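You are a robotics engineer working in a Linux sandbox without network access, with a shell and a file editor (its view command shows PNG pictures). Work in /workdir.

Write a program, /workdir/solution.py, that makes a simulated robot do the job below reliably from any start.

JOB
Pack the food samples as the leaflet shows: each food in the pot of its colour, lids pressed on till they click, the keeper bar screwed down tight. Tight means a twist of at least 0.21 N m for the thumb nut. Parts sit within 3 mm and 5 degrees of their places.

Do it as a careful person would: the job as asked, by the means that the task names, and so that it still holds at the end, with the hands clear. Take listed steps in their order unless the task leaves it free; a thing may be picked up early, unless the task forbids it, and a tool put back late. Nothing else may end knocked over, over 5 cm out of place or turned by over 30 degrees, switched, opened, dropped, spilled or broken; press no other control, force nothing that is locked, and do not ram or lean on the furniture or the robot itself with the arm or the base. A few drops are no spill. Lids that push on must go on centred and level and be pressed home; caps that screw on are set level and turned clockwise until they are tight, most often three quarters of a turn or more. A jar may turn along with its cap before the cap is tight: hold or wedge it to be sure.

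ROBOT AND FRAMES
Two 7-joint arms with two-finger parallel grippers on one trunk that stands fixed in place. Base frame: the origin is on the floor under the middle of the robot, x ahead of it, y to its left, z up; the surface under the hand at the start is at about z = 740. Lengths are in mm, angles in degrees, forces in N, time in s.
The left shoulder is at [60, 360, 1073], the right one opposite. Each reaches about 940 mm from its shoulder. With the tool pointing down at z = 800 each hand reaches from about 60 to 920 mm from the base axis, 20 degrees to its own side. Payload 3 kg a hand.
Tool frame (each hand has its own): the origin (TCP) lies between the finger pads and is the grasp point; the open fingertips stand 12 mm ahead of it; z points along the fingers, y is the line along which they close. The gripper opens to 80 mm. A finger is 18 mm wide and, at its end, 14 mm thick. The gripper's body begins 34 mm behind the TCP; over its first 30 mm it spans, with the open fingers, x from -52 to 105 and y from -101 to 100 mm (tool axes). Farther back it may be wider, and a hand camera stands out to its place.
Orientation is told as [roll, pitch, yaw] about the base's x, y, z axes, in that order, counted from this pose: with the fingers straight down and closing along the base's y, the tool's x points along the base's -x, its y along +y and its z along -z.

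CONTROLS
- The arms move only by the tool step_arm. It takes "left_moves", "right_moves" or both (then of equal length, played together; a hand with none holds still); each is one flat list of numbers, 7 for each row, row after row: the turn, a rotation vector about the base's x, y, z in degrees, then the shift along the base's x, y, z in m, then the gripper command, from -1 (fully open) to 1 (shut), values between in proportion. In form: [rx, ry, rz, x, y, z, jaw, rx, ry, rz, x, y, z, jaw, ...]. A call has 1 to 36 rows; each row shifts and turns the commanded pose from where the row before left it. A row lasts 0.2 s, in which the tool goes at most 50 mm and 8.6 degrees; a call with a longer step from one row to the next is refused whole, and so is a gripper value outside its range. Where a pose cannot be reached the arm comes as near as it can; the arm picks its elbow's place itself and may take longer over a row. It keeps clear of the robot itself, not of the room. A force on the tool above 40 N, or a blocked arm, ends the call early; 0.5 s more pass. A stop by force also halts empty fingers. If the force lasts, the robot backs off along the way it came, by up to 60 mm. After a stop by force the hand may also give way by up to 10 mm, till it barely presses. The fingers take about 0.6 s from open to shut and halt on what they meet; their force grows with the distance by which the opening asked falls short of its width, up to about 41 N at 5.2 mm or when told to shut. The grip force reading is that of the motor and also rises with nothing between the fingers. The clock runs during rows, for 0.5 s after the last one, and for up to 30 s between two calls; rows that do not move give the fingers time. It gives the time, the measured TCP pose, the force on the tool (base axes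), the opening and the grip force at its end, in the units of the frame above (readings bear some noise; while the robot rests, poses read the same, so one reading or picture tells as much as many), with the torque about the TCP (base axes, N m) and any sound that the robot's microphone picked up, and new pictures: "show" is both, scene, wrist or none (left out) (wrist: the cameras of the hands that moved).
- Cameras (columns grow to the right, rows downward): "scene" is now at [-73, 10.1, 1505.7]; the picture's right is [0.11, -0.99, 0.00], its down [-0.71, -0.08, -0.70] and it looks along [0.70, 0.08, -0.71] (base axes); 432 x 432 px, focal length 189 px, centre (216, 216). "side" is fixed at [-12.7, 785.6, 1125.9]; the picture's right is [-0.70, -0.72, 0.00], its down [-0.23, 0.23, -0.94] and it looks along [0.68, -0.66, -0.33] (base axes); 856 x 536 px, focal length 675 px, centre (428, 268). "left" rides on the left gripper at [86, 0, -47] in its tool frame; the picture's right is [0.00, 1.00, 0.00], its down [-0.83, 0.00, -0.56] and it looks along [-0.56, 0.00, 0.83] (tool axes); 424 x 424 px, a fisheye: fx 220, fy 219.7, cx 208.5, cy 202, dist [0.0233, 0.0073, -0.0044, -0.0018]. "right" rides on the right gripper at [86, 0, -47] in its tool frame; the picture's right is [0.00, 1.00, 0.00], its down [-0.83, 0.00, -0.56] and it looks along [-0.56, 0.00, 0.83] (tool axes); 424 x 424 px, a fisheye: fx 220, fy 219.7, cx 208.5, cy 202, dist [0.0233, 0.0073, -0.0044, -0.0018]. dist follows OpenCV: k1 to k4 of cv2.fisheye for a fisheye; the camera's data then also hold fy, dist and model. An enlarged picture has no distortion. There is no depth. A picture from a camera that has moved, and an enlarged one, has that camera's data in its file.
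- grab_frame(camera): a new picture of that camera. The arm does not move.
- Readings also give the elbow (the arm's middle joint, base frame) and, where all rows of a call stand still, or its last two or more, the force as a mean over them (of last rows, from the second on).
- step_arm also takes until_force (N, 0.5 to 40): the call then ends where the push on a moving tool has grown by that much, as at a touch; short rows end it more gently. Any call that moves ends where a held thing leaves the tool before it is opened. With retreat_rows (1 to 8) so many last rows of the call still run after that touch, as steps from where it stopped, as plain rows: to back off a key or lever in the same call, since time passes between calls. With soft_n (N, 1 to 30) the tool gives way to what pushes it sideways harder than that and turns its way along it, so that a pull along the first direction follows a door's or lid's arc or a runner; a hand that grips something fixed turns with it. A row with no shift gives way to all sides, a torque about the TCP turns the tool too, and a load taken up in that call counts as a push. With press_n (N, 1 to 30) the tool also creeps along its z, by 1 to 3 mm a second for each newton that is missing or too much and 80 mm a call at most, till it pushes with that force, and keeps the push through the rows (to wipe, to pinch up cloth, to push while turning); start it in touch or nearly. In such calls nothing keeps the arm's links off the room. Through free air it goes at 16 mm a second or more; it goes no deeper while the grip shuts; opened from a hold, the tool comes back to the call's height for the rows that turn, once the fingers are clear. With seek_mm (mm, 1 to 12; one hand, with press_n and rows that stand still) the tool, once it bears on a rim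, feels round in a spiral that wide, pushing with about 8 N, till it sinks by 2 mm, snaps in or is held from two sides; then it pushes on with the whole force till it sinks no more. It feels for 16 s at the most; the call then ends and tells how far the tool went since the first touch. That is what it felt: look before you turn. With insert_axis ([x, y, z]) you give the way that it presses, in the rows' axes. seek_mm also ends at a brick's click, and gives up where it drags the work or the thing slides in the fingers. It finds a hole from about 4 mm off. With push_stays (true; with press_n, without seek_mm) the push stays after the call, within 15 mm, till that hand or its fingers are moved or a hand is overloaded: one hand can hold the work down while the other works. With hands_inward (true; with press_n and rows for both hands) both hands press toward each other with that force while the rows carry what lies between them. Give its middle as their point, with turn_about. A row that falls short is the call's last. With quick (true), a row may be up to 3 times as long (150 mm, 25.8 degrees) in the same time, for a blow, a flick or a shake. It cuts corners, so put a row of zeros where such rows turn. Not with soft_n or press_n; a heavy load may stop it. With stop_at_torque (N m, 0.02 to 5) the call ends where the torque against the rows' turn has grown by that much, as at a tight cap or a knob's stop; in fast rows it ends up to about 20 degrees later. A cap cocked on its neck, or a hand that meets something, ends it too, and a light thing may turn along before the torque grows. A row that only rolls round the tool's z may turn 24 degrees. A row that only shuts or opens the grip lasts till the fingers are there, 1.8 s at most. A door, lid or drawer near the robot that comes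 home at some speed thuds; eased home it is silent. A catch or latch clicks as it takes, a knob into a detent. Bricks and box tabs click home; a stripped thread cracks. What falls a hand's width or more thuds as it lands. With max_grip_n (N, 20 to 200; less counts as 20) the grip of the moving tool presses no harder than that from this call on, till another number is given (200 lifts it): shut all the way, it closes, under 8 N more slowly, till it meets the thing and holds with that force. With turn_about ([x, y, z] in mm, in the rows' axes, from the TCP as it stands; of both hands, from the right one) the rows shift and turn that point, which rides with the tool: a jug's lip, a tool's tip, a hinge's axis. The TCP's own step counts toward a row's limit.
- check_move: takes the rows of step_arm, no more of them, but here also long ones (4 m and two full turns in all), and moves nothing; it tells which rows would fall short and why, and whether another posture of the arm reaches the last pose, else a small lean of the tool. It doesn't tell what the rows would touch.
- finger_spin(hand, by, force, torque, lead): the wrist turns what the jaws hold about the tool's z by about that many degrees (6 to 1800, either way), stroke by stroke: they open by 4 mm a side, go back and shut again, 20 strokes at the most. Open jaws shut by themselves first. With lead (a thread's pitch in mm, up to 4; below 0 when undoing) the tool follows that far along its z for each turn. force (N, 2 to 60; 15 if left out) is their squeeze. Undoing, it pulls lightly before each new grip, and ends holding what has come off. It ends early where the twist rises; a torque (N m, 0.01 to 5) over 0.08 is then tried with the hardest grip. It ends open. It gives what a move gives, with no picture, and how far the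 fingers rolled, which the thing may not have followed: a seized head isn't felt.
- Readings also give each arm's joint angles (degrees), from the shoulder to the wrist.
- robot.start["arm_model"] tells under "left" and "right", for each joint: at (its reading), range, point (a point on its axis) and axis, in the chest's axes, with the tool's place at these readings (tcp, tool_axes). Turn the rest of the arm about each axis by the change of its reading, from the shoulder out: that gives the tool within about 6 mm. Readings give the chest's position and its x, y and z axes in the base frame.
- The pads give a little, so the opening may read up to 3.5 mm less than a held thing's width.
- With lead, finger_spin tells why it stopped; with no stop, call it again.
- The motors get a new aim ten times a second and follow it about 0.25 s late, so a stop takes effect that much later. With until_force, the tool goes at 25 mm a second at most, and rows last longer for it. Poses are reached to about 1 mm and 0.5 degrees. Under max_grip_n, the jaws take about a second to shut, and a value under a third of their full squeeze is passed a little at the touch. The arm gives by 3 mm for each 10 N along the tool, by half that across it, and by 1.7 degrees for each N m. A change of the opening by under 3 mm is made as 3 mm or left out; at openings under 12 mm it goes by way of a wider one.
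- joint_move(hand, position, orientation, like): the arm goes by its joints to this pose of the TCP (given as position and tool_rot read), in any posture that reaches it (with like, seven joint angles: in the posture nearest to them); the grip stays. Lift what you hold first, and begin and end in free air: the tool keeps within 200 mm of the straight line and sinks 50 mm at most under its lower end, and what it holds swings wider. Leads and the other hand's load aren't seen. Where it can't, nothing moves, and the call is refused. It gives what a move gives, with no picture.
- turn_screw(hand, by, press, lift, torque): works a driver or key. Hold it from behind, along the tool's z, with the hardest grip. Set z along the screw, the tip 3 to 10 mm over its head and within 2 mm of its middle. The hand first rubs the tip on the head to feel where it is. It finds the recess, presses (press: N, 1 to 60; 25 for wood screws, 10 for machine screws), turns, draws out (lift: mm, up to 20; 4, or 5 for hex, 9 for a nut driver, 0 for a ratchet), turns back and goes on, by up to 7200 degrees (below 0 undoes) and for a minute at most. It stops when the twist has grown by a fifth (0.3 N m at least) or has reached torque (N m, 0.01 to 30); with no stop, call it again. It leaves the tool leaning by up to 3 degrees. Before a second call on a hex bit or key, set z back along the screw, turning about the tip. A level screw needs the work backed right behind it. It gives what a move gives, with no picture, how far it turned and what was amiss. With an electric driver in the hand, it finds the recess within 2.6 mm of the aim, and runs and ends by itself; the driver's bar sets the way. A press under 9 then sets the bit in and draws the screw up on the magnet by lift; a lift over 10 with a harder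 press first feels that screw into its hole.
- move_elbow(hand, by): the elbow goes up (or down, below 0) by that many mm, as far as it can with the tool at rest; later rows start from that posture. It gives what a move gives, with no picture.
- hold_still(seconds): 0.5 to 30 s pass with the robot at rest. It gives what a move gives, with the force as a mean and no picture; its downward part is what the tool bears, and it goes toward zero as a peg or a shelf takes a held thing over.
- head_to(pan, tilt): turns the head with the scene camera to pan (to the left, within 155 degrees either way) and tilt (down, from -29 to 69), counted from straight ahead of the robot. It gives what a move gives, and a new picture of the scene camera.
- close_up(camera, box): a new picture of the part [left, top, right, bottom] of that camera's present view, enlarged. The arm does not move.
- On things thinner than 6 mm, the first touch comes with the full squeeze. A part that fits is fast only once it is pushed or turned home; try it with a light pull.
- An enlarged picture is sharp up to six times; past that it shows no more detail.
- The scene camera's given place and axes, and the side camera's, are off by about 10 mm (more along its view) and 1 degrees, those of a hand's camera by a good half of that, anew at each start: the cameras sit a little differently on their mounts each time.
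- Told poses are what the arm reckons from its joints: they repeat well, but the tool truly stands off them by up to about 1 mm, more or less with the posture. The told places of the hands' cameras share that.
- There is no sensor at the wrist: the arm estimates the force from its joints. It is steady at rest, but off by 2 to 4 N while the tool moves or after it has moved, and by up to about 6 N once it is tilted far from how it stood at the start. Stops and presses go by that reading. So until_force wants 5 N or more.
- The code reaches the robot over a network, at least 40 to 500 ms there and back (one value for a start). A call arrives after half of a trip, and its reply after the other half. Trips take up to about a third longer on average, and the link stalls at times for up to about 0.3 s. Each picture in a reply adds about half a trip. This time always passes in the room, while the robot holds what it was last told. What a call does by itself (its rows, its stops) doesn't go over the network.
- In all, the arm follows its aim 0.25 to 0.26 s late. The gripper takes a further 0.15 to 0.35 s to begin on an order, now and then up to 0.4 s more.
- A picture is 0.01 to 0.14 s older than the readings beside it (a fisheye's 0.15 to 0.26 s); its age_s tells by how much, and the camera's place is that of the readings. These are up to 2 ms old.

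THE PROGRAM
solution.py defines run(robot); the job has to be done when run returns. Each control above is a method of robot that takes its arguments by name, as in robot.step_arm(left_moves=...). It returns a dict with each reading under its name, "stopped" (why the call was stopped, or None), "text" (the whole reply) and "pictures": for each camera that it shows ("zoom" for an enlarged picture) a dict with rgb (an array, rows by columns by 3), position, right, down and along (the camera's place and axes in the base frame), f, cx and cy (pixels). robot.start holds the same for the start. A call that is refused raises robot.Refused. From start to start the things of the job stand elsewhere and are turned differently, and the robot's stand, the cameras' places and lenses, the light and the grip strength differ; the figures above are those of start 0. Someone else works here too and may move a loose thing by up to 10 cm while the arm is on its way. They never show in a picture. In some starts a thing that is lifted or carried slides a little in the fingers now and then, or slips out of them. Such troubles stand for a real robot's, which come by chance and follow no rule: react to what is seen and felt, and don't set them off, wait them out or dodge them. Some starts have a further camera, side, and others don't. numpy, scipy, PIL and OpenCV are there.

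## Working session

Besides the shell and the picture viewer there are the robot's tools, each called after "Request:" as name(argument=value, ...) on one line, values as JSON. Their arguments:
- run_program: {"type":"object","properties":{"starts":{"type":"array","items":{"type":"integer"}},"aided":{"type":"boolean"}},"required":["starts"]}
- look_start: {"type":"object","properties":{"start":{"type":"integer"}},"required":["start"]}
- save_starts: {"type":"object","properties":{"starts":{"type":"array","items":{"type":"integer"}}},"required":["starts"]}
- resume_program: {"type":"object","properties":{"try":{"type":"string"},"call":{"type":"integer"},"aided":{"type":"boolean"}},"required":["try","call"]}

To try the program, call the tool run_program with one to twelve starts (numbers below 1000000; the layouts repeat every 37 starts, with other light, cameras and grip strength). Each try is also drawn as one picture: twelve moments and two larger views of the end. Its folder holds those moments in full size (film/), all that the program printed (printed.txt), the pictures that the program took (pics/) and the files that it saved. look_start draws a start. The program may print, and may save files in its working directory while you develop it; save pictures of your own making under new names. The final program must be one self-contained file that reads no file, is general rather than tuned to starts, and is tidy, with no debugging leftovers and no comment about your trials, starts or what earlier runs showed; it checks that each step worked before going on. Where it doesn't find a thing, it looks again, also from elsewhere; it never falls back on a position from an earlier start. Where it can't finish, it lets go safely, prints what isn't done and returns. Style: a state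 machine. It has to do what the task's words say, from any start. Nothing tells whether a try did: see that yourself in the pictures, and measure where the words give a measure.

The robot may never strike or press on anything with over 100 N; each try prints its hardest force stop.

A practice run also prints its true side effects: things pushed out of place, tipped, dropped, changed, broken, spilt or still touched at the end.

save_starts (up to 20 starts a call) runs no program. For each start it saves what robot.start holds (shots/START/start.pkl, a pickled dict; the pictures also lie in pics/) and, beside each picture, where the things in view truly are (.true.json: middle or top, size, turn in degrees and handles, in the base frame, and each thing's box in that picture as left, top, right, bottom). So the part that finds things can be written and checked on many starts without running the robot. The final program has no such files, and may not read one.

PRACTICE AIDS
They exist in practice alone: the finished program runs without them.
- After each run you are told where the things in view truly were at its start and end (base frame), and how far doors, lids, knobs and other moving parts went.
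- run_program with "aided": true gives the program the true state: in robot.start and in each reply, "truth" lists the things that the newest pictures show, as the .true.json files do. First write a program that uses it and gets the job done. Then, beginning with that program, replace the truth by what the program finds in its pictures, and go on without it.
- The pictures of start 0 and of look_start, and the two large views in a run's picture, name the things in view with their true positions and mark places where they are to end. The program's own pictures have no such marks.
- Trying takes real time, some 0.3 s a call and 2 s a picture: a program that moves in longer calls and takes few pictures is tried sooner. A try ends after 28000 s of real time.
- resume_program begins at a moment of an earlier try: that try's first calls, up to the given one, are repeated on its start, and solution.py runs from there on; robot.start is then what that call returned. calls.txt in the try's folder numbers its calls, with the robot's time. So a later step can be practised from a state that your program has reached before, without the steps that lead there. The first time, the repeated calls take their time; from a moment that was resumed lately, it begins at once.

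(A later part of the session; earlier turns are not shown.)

View /workdir/v.png

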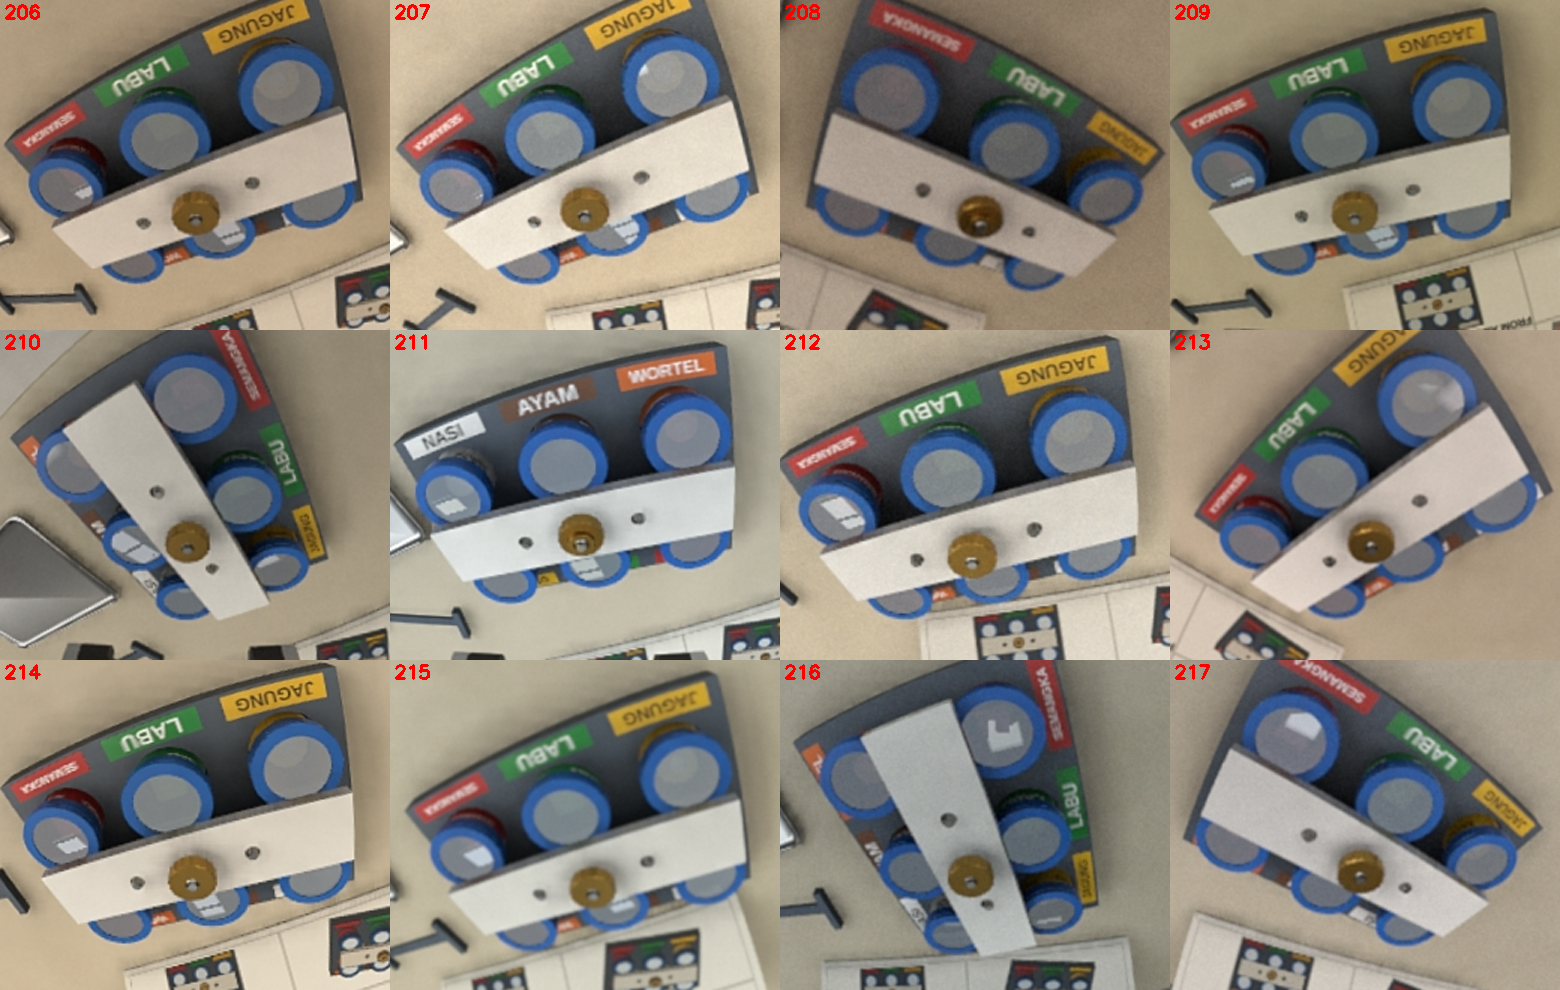

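```bash
cd /workdir && cat src/g_job.py
```

```text
# ---------------------------------------------------------------- the job

class State(Enum):
    SURVEY = auto()
    CALIBRATE = auto()
    CHOOSE = auto()
    SEARCH = auto()
    APPROACH = auto()
    GRASP = auto()
    CARRY = auto()
    SET_DOWN = auto()
    SEAT = auto()
    PRESS = auto()
    CHECK = auto()
    PRESS_AGAIN = auto()
    SPIN = auto()
    TIGHTEN = auto()
    INSPECT = auto()
    RECOVER = auto()
    GIVE_UP = auto()
    DONE = auto()


Step = namedtuple("Step", "kind colour")
STEPS = ([Step(kind, colour) for kind in ("pot", "food", "lid") for colour in WELLS]
         + [Step("bar", None), Step("nut", None)])
SURVEY_SPOTS = {"right": ((690, -200), (430, -250)), "left": ((430, 130), (690, 130), (690, 470), (430, 470))}
SEARCH_SPOTS = lattice([430, 630, 830], [-400, -150, 100, 350, 600], [TABLE])
CALIBRATION_VIEWS = ((0, 0), (60, -10), (-60, -10), (0, -25), (0, 20))      # swing, lean
SEATS = {"pot": WELL_FLOOR, "food": POT_RIM - 7.5, "lid": LID_SEAT, "bar": BAR_SEAT, "nut": BAR_SEAT + 10}
NEAR = 28.0             # the last look is taken from this far behind a grasp
SHIFTS = [(0.0, 0.0, 0.0)] + [(x, y, 0.0) for x, y, _ in np.vstack([ring(1.2, 0, 6), ring(2.4, 0, 12)])]
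TWISTS = [(0.0, 0.0, angle) for angle in (0, 1.2, -1.2, 2.4, -2.4, 3.6, -3.6)]
RIMS = {"pot": [(CARRIER_TOP, SHIFTS)], "lid": [(POT_RIM, SHIFTS)], "nut": [(STUD_TOP, SHIFTS)],
        "bar": [(STUD_TOP, SHIFTS), (PIN_TOP, TWISTS)]}
THREAD_LEAD = 1.25
TIGHT, FIRM, HARDEST = 0.3, 0.46, 0.6      # twists of the nut, in N m
MOST_SETBACKS = 8       # in one step


class Job:
    """The state machine: each state is the method of its name, and returns the next state."""

    def __init__(self, robot):
        self.robot = robot
        self.arms = [Arm(robot, side) for side in ("right", "left")]
        self.bench = Bench([arm.shoulder for arm in self.arms])
        self.planner = Planner(self.bench, self.arms)
        self.todo = list(STEPS)
        self.views = []
        self.part = self.plan = None
        self.last_places = []   # where the part may be, if it is out of sight
        self.held = None        # the part's frame in the tool's, while it is in the jaws
        self.first_fit = None   # how it showed there before it was lifted
        self.grip_gap = 0.0
        self.loose_lids = []    # seated lids that have not been heard to click
        self.failed_state = None
        self.setbacks = self.attempts = 0

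    def run(self, state=State.SURVEY):
        while state is not State.DONE:
            try:
                state = self.enter(state)
            except (Trouble, self.robot.Refused) as trouble:
                print(f"{state.name.lower()}: {trouble}")
                self.setbacks, self.failed_state = self.setbacks + 1, state
                state = State.RECOVER if self.setbacks <= MOST_SETBACKS else State.GIVE_UP

    def enter(self, state):
        return getattr(self, state.name.lower())()

    # ------------------------------------------------------------ helpers

    @property
    def arm(self):
        return self.plan.arm

    @property
    def seat_frame(self):
        kind, colour = self.todo[0]
        return self.bench.carrier @ Frame.at(*WELLS.get(colour, (0, 0)), SEATS[kind])

    @property
    def beneath(self):
        """The parts that the present one is put on."""
        bench, (kind, colour) = self.bench, self.todo[0]
        return {"pot": [], "bar": bench.lids, "nut": [bench.bar]}.get(kind, [bench.pots.get(colour)])

    @property
    def foot(self):
        """Height of the held part's foot above the table."""
        return self.arm.tool.out(self.held.p)[2] - TABLE

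    @property
    def holding(self):
        return (self.held is not None and self.arm.squeeze > 0.9
                and abs(self.arm.gap - self.grip_gap) < min(5, self.grip_gap / 2))

    def load(self, arm):
        return (self.part, self.held) if self.held and arm is self.arm else None

    def move(self, arm, goal):
        arm.untwist()
        ways = self.planner.route(arm, goal, self.load(arm))
        if ways is None:
            raise Trouble(f"the {arm.side} arm finds no free way")
        arm.go(*ways)

    def park(self, arms):
        for arm in arms:
            if np.linalg.norm(arm.pose.p - arm.rest.p) > 10:
                self.move(arm, arm.rest)

    def travel(self, arm, goal):
        """Send this arm to the goal, once the other one is out of the way."""
        self.park(other for other in self.arms if other is not arm)
        self.move(arm, goal)

    def look(self, arm):
        """A picture in which what the hand carries is masked."""
        view = arm.look()
        if self.load(arm):
            view.hide((view.tool @ self.held).out(self.part.shape.hull))
        return view

    def views_of(self, point):
        """Pictures of this place, one after the other, from all sides that an arm can reach."""
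        arms = [self.arm] if self.held else sorted(self.arms, key=lambda arm: apart(arm.pose.p, point))
        past_bar = 150.0 * (self.held is not None and self.part.kind == "bar")
        for swing, side in ((0, 1), (50, -1), (-50, 1)):
            for arm in arms:
                target = np.array([*point[:2], TABLE]) + side * past_bar * turn(arm.bearing(point) + swing)[:, 1]
                pose = self.planner.vantage(arm, target, 210, swing, -10)
                if pose and apart(pose.p, target) < 120 and self.planner.route(arm, pose, self.load(arm)):
                    self.travel(arm, pose)
                    yield self.look(arm)
                    break

    def find_carrier_again(self):
        if not any(self.bench.locate_carrier(view) for view in self.views_of(self.bench.carrier.p)):
            raise Trouble("the carrier is not in sight")

    def sighted(self, view, frame, sure):
        """Take up a new measure of the part.  False if the planned grasp no longer suits it."""
        part = self.part
        note("sight", part.name, frame.p, frame.p - part.frame.p, frame.yaw, sure)
        if not sure:
            self.lose_sight(part.frame.p)
            self.bench.update([view])
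            raise Trouble(f"the {part.name} is not where it was")
        part.frame, part.seen_from = frame, np.linalg.norm(frame.p - view.eye.p)
        plan = self.planner.follow(self.plan, part)
        self.plan = plan or self.plan
        return plan is not None

    def lose_sight(self, *places):
        self.last_places, self.held = list(places), None
        self.part.frame, self.part.pitch, self.part.strayed = None, 0, True

    def take(self):
        """Shut the jaws round the part.  Returns a picture of that, and the part's frame in the tool's."""
        arm, part, pick = self.arm, self.part, self.plan.pick
        width = grip_width(part, part.frame, pick.yaw)
        if part.kind == "food":
            arm.pinch(2 * part.radius)
        else:
            arm.jaws(0, max_grip_n=GRIPS[part.kind].force)
        note("gripped", arm.gap, width, arm.squeeze, arm.tool.p - pick.p)
        if arm.squeeze < GENTLE or not min(width, 2 * part.radius) - 6 < arm.gap < width + 4:
            raise Trouble(f"the jaws do not hold the {part.name}")
        view = arm.look()
        yaw = part.frame.yaw if part.shape.period else pick.yaw
        skew = wrap(pick.yaw - yaw, 90)     # the closing jaws may have turned it by as much
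        guess = part.frame @ Frame.at(0, 0, 0, yaw - part.frame.yaw)
        fit = part.track(view, guess, 3, np.linspace(0, skew, 1 + int(abs(skew) / 2)))
        held = view.tool.inverse() @ fit.frame
        if part.kind in ("nut", "food"):    # the jaws hide much of it, and shift it only along their own line
            held = held.moved(0.7 * (view.tool.into(part.frame.p) - held.p) * [1, 0, 0])
        if part.kind == "food":             # squeezed out of its shape, it lies midway between them
            held = held.moved(-held.p * [0, 1, 0])
        note("held", held.p, fit.frame.p - part.frame.p, fit.frame.yaw - yaw, fit.support, fit.count)
        return view, held

    def take_by_wall(self):
        """Likewise for a pot's wall: the pot tips till it hangs along the fingers."""
        self.arm.jaws(0, max_grip_n=GRIPS["pot"].force)
        note("wall", self.arm.gap)
        if not 2 < self.arm.gap < 8:
            raise Trouble(f"the jaws do not hold the wall of the {self.part.name}")
        return self.arm.look(), Frame(np.array([0, np.copysign(23, self.plan.pick.cant), 42]), FINGERS_DOWN)

    def follow_slide(self, view):
        """Take up how the part has moved in the jaws since it was gripped."""
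        first = self.first_fit
        fit = self.part.track_in_hand(view, first.frame, 0.8 * first.support)
        slide = fit.frame @ first.frame.inverse()
        shift = np.linalg.norm(slide.out(self.held.p) - self.held.p)
        swing = np.degrees(Rotation.from_matrix(slide.axes).magnitude())
        note("in hand", slide.out(self.held.p) - self.held.p, swing, first.support, fit.support, fit.count, self.arm.gap)
        if fit.support > 0.7 * first.support and (shift > 1.5 or swing > 2.5):
            self.held, self.first_fit = slide @ self.held, first._replace(frame=fit.frame)

    def holding_pose(self, place, height, hop=(0.0, 0.0, 0.0)):
        """The pose in which the held part stands level over the place, its foot at this height."""
        point = np.array([place.p[0] + hop[0], place.p[1] + hop[1], TABLE + height])
        return level_pose(self.held, point, self.plan.place.yaw + hop[2])

    def aim(self, place):
        """Suit the planned placing to how the part really lies in the jaws."""
        yaw = self.planner.delivery(self.plan, self.part, self.held, place, [] if self.plan.stop else self.beneath)
        if yaw is None:
            raise Trouble(f"held like this, the {self.part.name} cannot be put in its place")
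        self.plan = self.plan._replace(place=replace(self.plan.place, yaw=yaw))

    def find_way_in(self, place, rim, hops, offset):
        """Lower the part past a rim, trying small hops till it sinks.  Returns the offset that worked."""
        arm = self.arm
        for hop in hops:
            goal = self.holding_pose(place, rim + 2.5, offset + hop)
            if self.foot > rim + 12 and arm.feel(goal.raised(5)) or arm.settle(goal):
                raise Trouble(f"something is in the way of the {self.part.name}")
            met = arm.sink(7, 1.5, until_force=6)
            if self.foot > rim - 3 and (not met or self.foot < rim - 1.5):
                arm.sink(6, 1.5, until_force=12 if met else 6)
            note("hop", np.array(hop), self.foot - rim, (arm.tool.p - goal.p)[:2], np.array(arm.reading("wrist_force")))
            if self.foot < rim - 2.5:
                return offset + hop
            arm.sink(-4, 4)
        raise Trouble(f"the {self.part.name} does not find its way in")

    def let_go(self, spare=RELEASE_SPARE + 1):
        arm = self.arm
        push = arm.reading("wrist_force")[2]
        if push > 6:
            arm.sink(-0.3 * (push - 2), 3.0)
        self.part.frame, self.part.seen_from = arm.tool @ self.held, np.inf
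        self.held, wide = None, arm.gap + spare
        if self.part.upset:             # it settles between the jaws
            arm.jaws(arm.gap + 5)
            arm.call("hold_still", seconds=1.5)
        arm.jaws(wide)
        note("released", np.array(arm.reading("wrist_force")), arm.gap, arm.sounds)
        self.withdraw()

    def withdraw(self):
        self.arm.go(self.arm.pose.backed(12), stride=6)
        self.arm.go(self.arm.pose.backed(HOVER - 12), stride=30)

    def in_place(self, view):
        """Whether this view shows the present part where it belongs."""
        bench, part = self.bench, self.part
        bench.locate_carrier(view)
        if part.kind == "food":
            return bench.filled(view, self.beneath[0])
        frame, score = bench.measure(view, replace(part, seated=True), self.seat_frame, 5)
        note("check", part.name, frame.p - self.seat_frame.p, score)
        return score > (0.3 if part.kind == "pot" else 0.5) and apart(frame.p, self.seat_frame.p) < 4

    def next_step(self):
        self.todo.pop(0)
        self.planner.failed, self.last_places = [], []
        self.setbacks = self.attempts = 0
        return State.CHOOSE

    def stroke(self, height):
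        """Turn the nut a little, with a light push that keeps the carrier still.

        Returns the twist that it took, and whether the pads have slid on it.
        """
        arm = self.arm
        if arm.settle(Pose(np.array([*self.bench.carrier.p[:2], height]), arm.pose.yaw)):
            raise Trouble("something is in the way to the thumb nut")
        slack, twists = arm.twist, []
        arm.jaws(0, max_grip_n=200)
        if abs(arm.gap - self.grip_gap) > 4:
            raise Trouble("the jaws do not hold the thumb nut")
        gripped_at = arm.pose.p[2]
        arm.sink(6, 3)
        while len(twists) < 10 and max(twists, default=slack) < slack + HARDEST:
            arm.send([np.array([0, 0, -2.5, 0, 0, 0])])
            twists.append(arm.twist)
        slid = gripped_at - arm.pose.p[2] > 1.4
        note("stroke", arm.pose.yaw, np.array(twists) - slack, gripped_at - arm.pose.p[2], arm.reading("wrist_force")[2], arm.sounds.count("pop"), arm.sounds.count("snap"))
        arm.jaws(44)
        twist = np.mean(sorted(twists)[-3:]) - (slack + arm.twist) / 2
        arm.sink(-6, 6)
        return twist, slid

    # ------------------------------------------------------------ states

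    def survey(self):
        """Look over the table with both hands, balance their colours and find the carrier."""
        for arm in self.arms:
            arm.go(arm.pose.at_height(SURVEY_HEIGHT))
        self.views = []
        for arm in self.arms:
            views = []
            for x, y in SURVEY_SPOTS[arm.side]:
                arm.go(Pose(np.array([x, y, SURVEY_HEIGHT]), 12.0 * self.setbacks * (-1) ** self.setbacks))
                views.append(arm.look())
            arm.go(arm.rest)
            if arm.lens.gain is None:
                arm.lens.gain = TABLE_COLOUR / table_colour(views)
            self.views += views
        for view in self.views:
            view.refresh()
        self.bench.carrier = find_carrier(self.views)
        if self.bench.carrier is None:
            raise Trouble("the carrier is not in sight")
        self.bench.find_furniture(self.views)
        return State.CALIBRATE

    def calibrate(self):
        """Learn how each camera sits on its hand from views of the carrier, then find the parts."""
        bench = self.bench
        for arm in self.arms:
            views, frames = [], []
            for swing, lean in CALIBRATION_VIEWS:
                pose = self.planner.vantage(arm, bench.carrier.out([0, 0, CARRIER_TOP]), 165, swing, lean)
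                if pose:
                    self.travel(arm, pose)
                    view = arm.look()
                    fit = fit_empty_carrier(view, bench.carrier, 32)
< truncated lines 326-353 >
...           key=lambda lid: apart(lid.frame.p, bench.carrier.p) if lid.frame else np.inf)
        else:
            self.part = {"pot": bench.pots.get(colour), "food": bench.foods.get(colour),
                         "bar": bench.bar, "nut": bench.nut}[kind]
        if self.part.seated:            # the nut is on its thread
            return State.TIGHTEN
        return State.APPROACH if self.part.frame else State.SEARCH

    def search(self):
        """Look for the part round the place where it was, then all over the table, then for a faint sign of it."""
        bench, part = self.bench, self.part
        likely = self.last_places + ([bench.tray.p] if part.kind == "food" and bench.tray else [])
        spots = likely + sorted(filter(bench.open_to_arms, SEARCH_SPOTS),
                                key=lambda spot: min((apart(spot, place) for place in likely), default=0))
        for arm in self.arms:
            arm.opening = 80.0
        for spot, least in [*product(spots, [0.1]), *product(likely, [0.05])]:
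            views = list(self.views_of(spot))
            if views and part.kind == "food":
                bench.find_tray(views)
            bench.update(views, part)
            if part.frame and apart(part.frame.p, spot) > 50:
                views += self.views_of(part.frame.p)
            score = bench.make_out(views, part) if part.frame else 0.0
            if score < 0.15 and part.kind in ("pot", "lid", "nut"):
                bench.find_askew(views, part, spot, max(1.3 * score * bool(part.frame), least))
            if part.frame:
                return State.APPROACH
        print(f"the {part.name} is nowhere to be seen")
        others = part.kind == "lid" and any(lid.frame and not lid.seated for lid in bench.lids)
        return State.CHOOSE if others else State.GIVE_UP

    def approach(self):
        """Plan the move of the part and look at it from above the grasp."""
        bench, part = self.bench, self.part
        self.attempts += 1
        plan = self.planner.plan(part, self.seat_frame, self.beneath)
        if plan is None or self.attempts > 2 * MOST_SETBACKS:
            self.lose_sight(part.frame.p)
            raise Trouble(f"no arm can bring the {part.name} to its place")
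        self.plan = plan
        note("plan", part.name, part.pitch, plan.arm.side, plan.cost, plan.pick, plan.place, plan.stop and plan.stop.p)
        self.arm.opening = grip_opening(part, part.frame, plan.pick)
        self.travel(self.arm, plan.pick.backed(HOVER))
        view = self.arm.look()
        bench.update([view])
        frame, score = bench.measure(view, part, part.frame, 8)
        note("score", score)
        sure = score > (0.25 if part.kind == "food" else 0.4)
        return State.GRASP if self.sighted(view, frame, sure) else State.APPROACH

    def grasp(self):
        """Go down round the part, look once more, take it and lift it."""
        arm, part = self.arm, self.part
        if arm.feel(self.plan.pick.backed(NEAR)):
            raise Trouble(f"something is in the way to the {part.name}")
        view = arm.look()
        fit = part.track(view, part.frame, 4)
        note("support", fit.support, fit.count)
        if not self.sighted(view, fit.frame, fit.support > 0.45):
            arm.go(arm.pose.backed(HOVER - NEAR))
            return State.APPROACH
        pick = self.plan.pick
        if arm.feel(pick.backed(NEAR - 5)) or arm.feel(pick):
            raise Trouble(f"something is in the way to the {part.name}")
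        view, self.held = self.take_by_wall() if pick.cant else self.take()
        self.grip_gap = arm.gap
        self.first_fit = None if part.kind == "food" or part.pitch else part.track_in_hand(view, self.held, 0.0)
        arm.go(pick.raised(12), stride=6)
        arm.go(pick.raised(CARRY_FOOT - part.frame.out(part.shape.hull)[:, 2].min()), stride=30)
        if part.frame.axes[2, 2] < np.cos(np.radians(3)):      # it lay askew: it is put down and taken anew
            self.plan = self.planner.lay_by(self.plan, part, self.held) or self.plan
        return State.CARRY

    def carry(self):
        """Bring the part over its place and see how it lies in the jaws and where the place now is."""
        arm, part, place = self.arm, self.part, self.plan.stop or self.seat_frame
        if part.upset:
            part.pitch, self.held = turned_over(part, self.held, self.plan.place.lean)
        self.aim(place)
        self.travel(arm, self.holding_pose(place, CARRY_FOOT - TABLE))
        view = arm.look()
        if not self.holding:
            raise Trouble(f"the {part.name} has slipped out")
        if self.first_fit:
            self.follow_slide(view)
        if self.plan.stop:
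            return State.SET_DOWN
        view.hide((view.tool @ self.held).out(part.shape.hull))
        if not self.bench.locate_carrier(view):
            self.find_carrier_again()
            self.aim(self.seat_frame)
            self.travel(arm, self.holding_pose(self.seat_frame, CARRY_FOOT - TABLE))
        elif apart(place.p, self.seat_frame.p) > 6:
            raise Trouble("the carrier has been moved")
        self.aim(self.seat_frame)
        return State.SEAT

    def set_down(self):
        """Put the part on the spot from which it is taken up anew; if tipped, it comes to rest by itself."""
        arm, part, stop = self.arm, self.part, self.plan.stop
        if arm.feel(self.holding_pose(stop, stop.p[2] - TABLE + 9)):
            raise Trouble(f"something is in the way of the {part.name}")
        arm.sink(9.5, 1.5, until_force=6)
        note("set down", self.foot, np.array(arm.reading("wrist_force")))
        self.let_go(2 * RELEASE_SPARE)
        part.frame = Frame.at(*part.frame.p[:2], stop.p[2], part.frame.yaw)
        part.pitch = 90 * round(part.pitch / 90)
        if part.pitch == 90:            # it may roll
            self.lose_sight(stop.p)
            return State.SEARCH
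        return State.APPROACH

    def seat(self):
        """Lower the part into its place, past each rim that it has to find."""
        arm, part, place = self.arm, self.part, self.seat_frame
        arm.sounds = ""
        if part.kind == "food":
            if arm.settle(self.holding_pose(place, SEATS["food"])):
                raise Trouble(f"the {part.name} does not go into its pot")
        else:
            offset = np.zeros(3)
            for rim, hops in RIMS[part.kind]:
                offset = self.find_way_in(place, rim, hops, offset)
            rest = SEATS[part.kind] + {"nut": 7, "lid": 1}.get(part.kind, 0)
            arm.sink(self.foot - rest - 3, 4, until_force=TOUCH + 4)
            before = np.inf
            while rest + 1.5 < self.foot < before - 0.5:        # the joints' friction may pass for a touch
                before = self.foot
                arm.sink(before - rest + 3, 1.5, until_force=TOUCH)
            note("down", self.foot - rest, np.array(arm.reading("wrist_force")))
            if not -2.2 < self.foot - rest < 3:
                raise Trouble(f"the {part.name} does not come to rest in its place")
        if not self.holding:
            raise Trouble(f"the {part.name} has slipped out")
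        if part.kind == "lid":
            return State.PRESS
        if part.kind == "nut":
            return State.SPIN
        self.let_go()
        return State.CHECK

    def press(self):
        """Push the lid home till it clicks."""
        arm = self.arm
        for _ in range(14):
            if "snap" in arm.sounds:
                self.let_go()
                return State.CHECK
            if arm.reading("wrist_force")[2] > 33 or self.foot < LID_SEAT - 6:
                break
            arm.sink(1.5, 1.0)
            note("press", self.foot - LID_SEAT, np.array(arm.reading("wrist_force")), arm.sounds)
        raise Trouble("the lid does not click")

    def check(self):
        """See that the part sits where it belongs, from elsewhere too if there is doubt."""
        part = self.part
        if not (self.in_place(self.arm.look()) or any(map(self.in_place, self.views_of(self.seat_frame.p)))):
            self.lose_sight(self.seat_frame.p, self.plan.pick.p)
            raise Trouble(f"the {part.name} is not in its place")
        part.frame, part.seated = self.seat_frame, True
        if part.kind == "food":
            part.frame = part.frame.moved((POT_FLOOR - SEATS["food"]) * UP)
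        if part.kind == "lid" and "snap" not in self.arm.sounds:
            self.loose_lids.append(part)
        return self.next_step()

    def press_again(self):
        """Press on a lid that may not be home, with the shut fingertips."""
        self.plan = self.planner.pressing(self.loose_lids[0])
        if self.plan is None:
            raise Trouble("a lid cannot be reached")
        arm, touch = self.arm, self.plan.place
        arm.opening = 0.0
        self.travel(arm, touch.raised(50))
        if arm.feel(touch.raised(8)) or not arm.sink(40, 1.5, until_force=28) or arm.tool.p[2] < touch.p[2] - 6:
            raise Trouble("a lid is not on its pot")
        note("pressed again", arm.tool.p - touch.p, np.array(arm.reading("wrist_force")), arm.sounds[-40:])
        self.withdraw()
        self.loose_lids.pop(0)
        return State.CHOOSE

    def spin(self):
        """Run the nut down its thread till it meets the bar."""
        arm, self.held = self.arm, None
        self.part.frame, self.part.seated = self.seat_frame, True
        for _ in range(5):
            reply = arm.call("finger_spin", hand=arm.side, by=720, force=20, torque=0.08, lead=THREAD_LEAD)
            arm.opening = arm.gap
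            note("spin", reply["fingers rolled"], reply["strokes"], arm.tool.p, arm.gap)
            if reply["stopped"]:
                return State.TIGHTEN
        raise Trouble("the nut does not come down on the bar")

    def tighten(self):
        """Turn the nut in short strokes.  It rubs on the bar for a while, so one sign of its stop is too few."""
        arm, bench = self.arm, self.bench
        grasp = grasp_pose(bench.nut, self.seat_frame, 0, 0)
        first, last = arm.bearing(grasp.p) + arm.roll_range[::-1] + [-15, 30]
        arm.opening, arm.sounds = 44.0, ""
        if apart(arm.pose.p, grasp.p) > 5 or arm.pose.p[2] > grasp.p[2] + 15:
            self.travel(arm, Pose(grasp.p + 60 * UP, first))
        over_pins = max(arm.pose.p[2], grasp.p[2] + 5)
        arm.go(arm.pose.at_height(over_pins), Pose(grasp.p, first).at_height(over_pins))
        if arm.feel(Pose(grasp.p, first - 6)):
            raise Trouble("something is in the way to the thumb nut")
        signs, tightest = 0, 0.0
        while signs < 3 and arm.pose.yaw > last:
            before, pops = bench.carrier, arm.sounds.count("pop")
            twist, slid = self.stroke(grasp.p[2])
            view = arm.look()
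            view.hide(self.seat_frame.out(NUT.hull))
            turned_along = bench.locate_carrier(view) and wrap(before.yaw - bench.carrier.yaw) > 4
            tightest = max(tightest, twist)
            note("twist", twist, slid, turned_along)
            if tightest > TIGHT:
                plain_stop = twist > HARDEST - 0.05 or arm.sounds.count("pop") > pops
                signs += (slid or turned_along or twist > FIRM) + 2 * plain_stop
            elif turned_along:
                break
        self.withdraw()
        arm.call("hold_still", seconds=3.0)
        if arm.sounds.count("pop") > arm.sounds.count("snap"):
            self.loose_lids = list(bench.lids)
        if not signs:
            raise Trouble("the nut is not tight yet")
        print(f"the thumb nut is tight at {tightest:.2f} N m")
        return self.next_step()

    def inspect(self):
        """A last look at the packed carrier, and the hands away from it."""
        bench, unseen = self.bench, [*self.bench.lids, self.bench.bar, self.bench.nut]
        for view in self.views_of(bench.carrier.p):
            if bench.locate_carrier(view):
                fits = {part: part.track(view, part.frame, 3) for part in unseen}
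                note("inspect", *[f"{p.kind} {f.support:.2f} {apart(f.frame.p, p.frame.p):.1f}" for p, f in fits.items()])
                unseen = [part for part, fit in fits.items()
                          if fit.support < 0.4 or apart(fit.frame.p, part.frame.p) > 3]
            if not unseen:
                break
        for part in unseen:
            print(f"not seen in its place: {part.name}")
        self.park(self.arms)
        return State.DONE

    def recover(self):
        """Get clear of what went wrong and decide how to go on."""
        if not self.bench.spots:
            return State.SURVEY
        if self.plan is None:
            return State.CHOOSE
        arm, part = self.arm, self.part
        if self.held:
            arm.call("hold_still", seconds=1.0)
        if self.holding:
            if self.foot < CARRY_FOOT - TABLE - 2:
                arm.go(arm.pose.raised(CARRY_FOOT - TABLE - self.foot), stride=8)
            if self.setbacks % 2 == 0 or self.plan.stop:
                self.planner.failed.append((arm, self.plan.place))
                self.plan = self.planner.lay_by(self.plan, part, self.held) or self.plan
            return State.CARRY
        fallen = self.held or self.failed_state is State.CHECK
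        over_seat = self.held and apart(arm.tool.out(self.held.p), self.seat_frame.p) < 25
        if self.held:
            self.lose_sight(arm.tool.p, *[self.plan.pick.p] * (apart(arm.tool.p, self.plan.pick.p) > 60))
        elif self.failed_state in (State.APPROACH, State.GRASP):
            self.planner.failed.append((arm, self.plan.pick))
        if arm.tool.p[2] < CARRY_FOOT + 30:
            if self.failed_state is not State.PRESS_AGAIN:
                arm.jaws(max(arm.opening, arm.gap + RELEASE_SPARE))
            self.withdraw()
        if over_seat and part.kind != "nut":
            return State.CHECK
        return State.SEARCH if fallen and not part.frame else State.CHOOSE

    def give_up(self):
        """Put down what is held, take the hands away and tell what is left."""
        left = [" ".join(filter(None, reversed(step))) for step in self.todo]
        left += ["lid pressed home"] * len(self.loose_lids)
        print("not done:", ", ".join(left) or "the last look")
        for stage in (self.recover, self.unload, lambda: self.park(self.arms)):
            with suppress(Trouble, self.robot.Refused):
                stage()
        return State.DONE

    def unload(self):
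        """Lay the held part on a free spot, or else on whatever is beneath the hand."""
        plan = self.holding and self.planner.lay_by(self.plan, self.part, self.held)
        if plan:
            self.plan = plan
            with suppress(Trouble):
                self.carry()
                self.set_down()
        if self.holding:
            self.arm.sink(self.foot, 4, until_force=6)
            self.let_go()


def run(robot):
    Job(robot).run()
```

```bash
cd /workdir && head -c 1500 runs/085_start213/calls.txt; echo; tail -n 260 runs/085_start213/calls.txt | cut -c1-170 | head -90; cat build.py dev_wrap.py
```

```text
1 1.1 s step_arm
2 2.3 s step_arm
3 4.5 s step_arm
4 5.7 s step_arm
5 8.1 s step_arm
6 9.3 s step_arm
7 12.3 s step_arm
8 14.0 s step_arm
9 15.2 s step_arm
10 17.8 s step_arm
11 18.9 s step_arm
12 21.8 s step_arm
13 23.0 s step_arm
14 25.8 s step_arm
15 26.9 s step_arm
16 29.1 s step_arm
17 37.6 s step_arm
18 38.9 s step_arm
19 42.2 s step_arm
20 43.4 s step_arm
21 48.5 s step_arm
22 49.8 s step_arm
23 53.1 s step_arm
24 54.3 s step_arm
25 57.1 s step_arm
26 58.3 s step_arm
27 63.8 s step_arm
28 67.7 s step_arm
29 69.0 s step_arm
30 72.3 s step_arm
31 73.5 s step_arm
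32 78.2 s step_arm
33 79.4 s step_arm
34 81.4 s move_elbow
35 84.0 s step_arm
36 85.2 s step_arm
37 88.1 s step_arm
38 89.2 s step_arm
39 104.9 s step_arm
40 106.2 s step_arm
41 111.1 s step_arm
42 112.3 s step_arm
43 113.5 s step_arm
44 115.3 s step_arm
45 117.1 s step_arm
46 118.3 s step_arm
47 120.0 s step_arm
48 121.6 s step_arm
49 125.3 s step_arm
50 127.2 s step_arm
51 131.1 s step_arm
52 132.1 s step_arm
53 133.1 s step_arm
54 134.1 s step_arm
55 135.9 s step_arm
56 137.4 s step_arm
57 139.2 s step_arm
58 140.6 s step_arm
59 142.2 s step_arm
60 143.7 s step_arm
61 145.0 s step_arm
62 149.9 s step_arm
63 151.1 s step_arm
64 156.1 s step_arm
65 157.3 s step_arm
66 158.6 s step_arm
67 160.4 s step_arm
68 162.2 s step_arm
69 163.4 s step_arm
70 165.1 s step_arm
71 166.8 s step_arm
72 169.6 s step_arm
73 170.9 s step_arm
74 174.7 s step_arm
75 175.9 s step_arm
76 176.8 s step_arm
77 177.8 s step_arm
78 179.6 s 
554 1064.2 s step_arm
555 1065.4 s step_arm
556 1066.6 s step_arm
557 1068.1 s step_arm
558 1069.3 s step_arm
559 1071.5 s step_arm
560 1073.3 s step_arm
561 1074.3 s step_arm
562 1075.4 s step_arm
563 1076.3 s step_arm
564 1077.3 s step_arm
565 1079.4 s step_arm
566 1081.5 s step_arm
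567 1082.4 s step_arm
568 1083.4 s step_arm
569 1084.4 s step_arm
570 1085.5 s step_arm
571 1087.5 s step_arm
572 1089.4 s step_arm
573 1090.4 s step_arm
574 1091.4 s step_arm
575 1092.3 s step_arm
576 1093.3 s step_arm
577 1095.5 s step_arm
578 1097.5 s step_arm
579 1098.5 s step_arm
580 1099.5 s step_arm
581 1101.3 s step_arm
582 1102.9 s step_arm
583 1103.9 s step_arm
584 1104.9 s step_arm
585 1105.8 s step_arm
586 1106.8 s step_arm
587 1108.7 s step_arm
588 1110.0 s step_arm
589 1111.0 s step_arm
590 1112.0 s step_arm
591 1113.8 s step_arm
592 1115.4 s step_arm
593 1116.3 s step_arm
594 1117.5 s step_arm
595 1119.2 s step_arm
596 1120.8 s step_arm
597 1121.8 s step_arm
598 1122.8 s step_arm
599 1124.9 s step_arm
600 1126.9 s step_arm
601 1127.8 s step_arm
602 1128.8 s step_arm
603 1129.8 s step_arm
604 1131.5 s step_arm
605 1133.1 s step_arm
606 1134.0 s step_arm
607 1135.0 s step_arm
608 1136.0 s step_arm
609 1137.0 s step_arm
610 1138.8 s step_arm
611 1140.3 s step_arm
612 1141.2 s step_arm
613 1142.2 s step_arm
614 1143.2 s step_arm
615 1144.3 s step_arm
616 1146.2 s step_arm
617 1147.6 s step_arm
618 1148.5 s step_arm
619 1149.6 s step_arm
620 1150.6 s step_arm
621 1152.5 s step_arm
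622 1154.0 s step_arm
623 1155.0 s step_arm
624 1156.0 s step_arm
625 1157.2 s step_arm
626 1158.2 s step_arm
627 1160.0 s step_arm
628 1161.6 s step_arm
629 1162.6 s step_arm
630 1163.5 s step_arm
631 1164.5 s step_arm
632 1165.5 s step_arm
633 1167.3 s step_arm
634 1168.7 s step_arm
635 1169.6 s step_arm
636 1170.6 s step_arm
637 1171.7 s step_arm
638 1172.6 s step_arm
639 1174.8 s step_arm
640 1176.8 s step_arm
641 1177.7 s step_arm
642 1178.7 s step_arm
643 1179.7 s step_arm
"""build.py [run call [state] [experiment.py]]"""
import sys,glob,pickle,base64
src=''.join(open(f).read() for f in sorted(glob.glob('/workdir/src/*.py')))+open('/workdir/dev_wrap.py').read()
a=sys.argv[1:]
if a:
    run=sorted(glob.glob(f'/workdir/runs/{a[0]}*'),key=len)[0]
    calls,snaps,base=pickle.load(open(run+'/trace.pkl','rb'))
    c=[s for s in snaps if s[0]==int(a[1]) and (len(a)<3 or a[2]=='-' or s[1]==a[2])][0]
    src+=f'\nRESUME=({c[0]},{c[1]!r},{base64.b64encode(c[2])!r})\n'
    if a[0].startswith('034'):
        from tr import *
        src=''.join(open(f).read() for f in sorted(glob.glob('/workdir/src/*.py')))+open('/workdir/dev_wrap.py').read()+f'\nRESUME=({c[0]},{c[1]!r},{base64.b64encode(c[2])!r})\n'
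        src+='_SPOTS=%r\n'%[[float(x) for x in (*s,m)] for s,m in Trace(a[0]).spots()]
    if len(a)>3: src+=open(a[3]).read()
    print(run,c[:2])
open('/workdir/solution.py','w').write(src)
compile(src,'s','exec')


# ======== development wrapper
import pickle, io, base64, time, traceback
np.set_printoptions(suppress=True, linewidth=220, precision=2)
_LOG, _SNAP, _CALLS = [], [], []
_SHAPES = {"POT": POT, "LID": LID, "NUT": NUT, "BAR": BAR, **{k: v[1] for k, v in FOODS.items()}}
def _fmt(v):
    if isinstance(v, Pose): return f"<{v.p.round(0)} y{v.yaw:.0f} l{v.lean:.0f}>"
    if isinstance(v, (float, np.floating)): return f"{v:.2f}"
    return str(v)
def note(*a): _LOG.append(f"   [{len(_CALLS)+_BASE[0]}] " + " ".join(map(_fmt, a)))
_BASE = [0]
_print = print
def print(*a):
    _print(*a); note("!!", *a)
class _Proxy:
    def __init__(s, r): s.r, s.start, s.Refused = r, r.start, r.Refused
    def __getattr__(s, n):
        def f(**k):
            rep = getattr(s.r, n)(**k)
            _CALLS.append((n, k, {a: ({c: {x: y for x, y in p.items() if x != "rgb"} for c, p in b.items()} if a == "pictures" else b) for a, b in rep.items()}))
            extra = [l for l in rep["text"].splitlines() if "heard" in l or "reach" in l]
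            if rep["stopped"] or extra: note("<<", n, rep["stopped"], *extra)
            return rep
        return f
class _P(pickle.Pickler):
    def persistent_id(s, o):
        if isinstance(o, _Proxy): return "robot"
        if isinstance(o, Shape): return next(k for k, v in _SHAPES.items() if v is o)  # forms only
        if isinstance(o, View): return "view"
        if isinstance(o, dict) and "text" in o and "stopped" in o or isinstance(o, dict) and "arm_model" in o: return "reply"
        if isinstance(o, type) and o.__name__ in ("Job","Arm","Bench","Planner","Part","Frame","Pose","Lens","Plan","Step","State","Fit") : return "cls " + o.__name__
def restore(blob, robot):
    class U(pickle.Unpickler):
        def persistent_load(s, k):
            if k.startswith("cls "): return globals()[k[4:]]
            return {"robot": robot, "view": None, "reply": robot.start, **_SHAPES}[k]
    job = U(io.BytesIO(blob)).load()
    for p in job.bench.parts:
        if "shape" in vars(p): p.form = vars(p).pop("shape"); p.colour = vars(p).pop("tint").replace("inside ", ""); p.pitch = 0
    if "stand" not in vars(job.bench): job.bench.stand = None; job.planner.failed = []
    class R: start = {**_MODEL, **(robot.start or {})}; Refused = robot.Refused
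    if robot.start:
        R.start["arm_model"] = _MODEL["arm_model"]
        fresh = Job(R)
        for new, old in [(fresh, job), (fresh.bench, job.bench), (fresh.planner, job.planner), *zip(fresh.arms, job.arms)]:
            for k, v in vars(new).items():
                if k not in vars(old) or k == "roll_range": setattr(old, k, v)
    if not vars(job.bench).get("spots") and "_SPOTS" in globals(): job.bench.spots = [(np.array(s[:3]), s[3]) for s in _SPOTS]
    if "shoulders" not in vars(job.bench): job.bench.shoulders = [a.shoulder for a in job.arms]
    return job
_enter = Job.enter
def _traced(self, state):
    b = io.BytesIO(); _P(b).dump(self); _SNAP.append((len(_CALLS) + _BASE[0], state.name, b.getvalue()))
    _LOG.append(f"[{len(_CALLS)+_BASE[0]}] {state.name} {tuple(self.todo[0]) if self.todo and state.name in ('CHOOSE',) else ''} t={_CALLS[-1][2]['time'] if _CALLS else 0:.0f}")
    return _enter(self, state)
Job.enter = _traced
RESUME = None
_MODEL = {'arm_model': {'left': {'at': [11.53, 13.68, 4.18, 106.82, -1.13, 59.46, 16.17], 'range': [[-164.0, 164.0], [-99.0, 99.0], [-164.0, 164.0], [6.0, 174.0], [-164.0, 164.0], [-33.0, 179.0], [-209.0, 119.0]], 'point': [[60.0, 360.0, 0.0], [60.0, 360.0, 0.0], [133.2, 345.1, 307.0], [210.3, 323.2, 287.6], [568.9, 220.9, 164.0], [568.9, 220.9, 164.0], [653.5, 196.3, 57.2]], 'axis': [[0.0, 0.0, -1.0], [0.1999, 0.9798, 0.0], [-0.2317, 0.0473, -0.9716], [0.2688, 0.963, -0.0173], [-0.8279, 0.2402, 0.5069], [0.2784, 0.9605, -0.0003], [-0.0012, 0.0006, 1.0]], 'slides': [False, False, False, False, False, False, False], 'tcp': [653.6, 196.3, -42.8], 'tool_axes': [[-1.0, 0.0, -0.0012], [0.0, 1.0, -0.0006], [0.0012, -0.0006, -1.0]]}, 'right': {'at': [-1.08, -8.04, 0.59, 129.79, 0.08, 58.26, -0.53], 'range': [[-164.0, 164.0],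 [-99.0, 99.0], [-164.0, 164.0], [6.0, 174.0], [-164.0, 164.0], [-33.0, 179.0], [-209.0, 119.0]], 'point': [[60.0, -360.0, 0.0], [60.0, -360.0, 0.0], [15.8, -359.2, 312.9], [97.5, -359.9, 324.4], [467.4, -363.3, 192.5], [467.4, -363.3, 192.5], [555.4, -364.2, 85.5]], 'axis': [[0.0, 0.0, 1.0], [0.0189, 0.9998, 0.0], [-0.1399, 0.0026, 0.9902], [0.0088, 1.0, -0.0014], [0.8503, -0.0082, -0.5262], [0.0095, 1.0, -0.0002], [-0.0001, -0.0002, -1.0]], 'slides': [False, False, False, False, False, False, False], 'tcp': [555.4, -364.2, -14.5], 'tool_axes': [[-1.0, 0.0003, 0.0001], [0.0003, 1.0, -0.0002], [-0.0001, -0.0002, -1.0]]}}}
def run(robot):
    robot = _Proxy(robot)
    try:
        if RESUME:
            _BASE[0] = RESUME[0]; job = restore(base64.b64decode(RESUME[2]), robot)
            globals().get("experiment", lambda j, s: j.run(s))(job, State[RESUME[1]])
        else: Job(robot).run()
    except Exception:
        _print(traceback.format_exc()[-700:]); _LOG.append(traceback.format_exc())
    finally:
        open("log.txt", "w").write("\n".join(_LOG) + "\n")
        pickle.dump((_CALLS, _SNAP, _BASE[0]), open("trace.pkl", "wb"))
```

```bash
cd /workdir && python3 build.py && echo built
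```

```text
built
```

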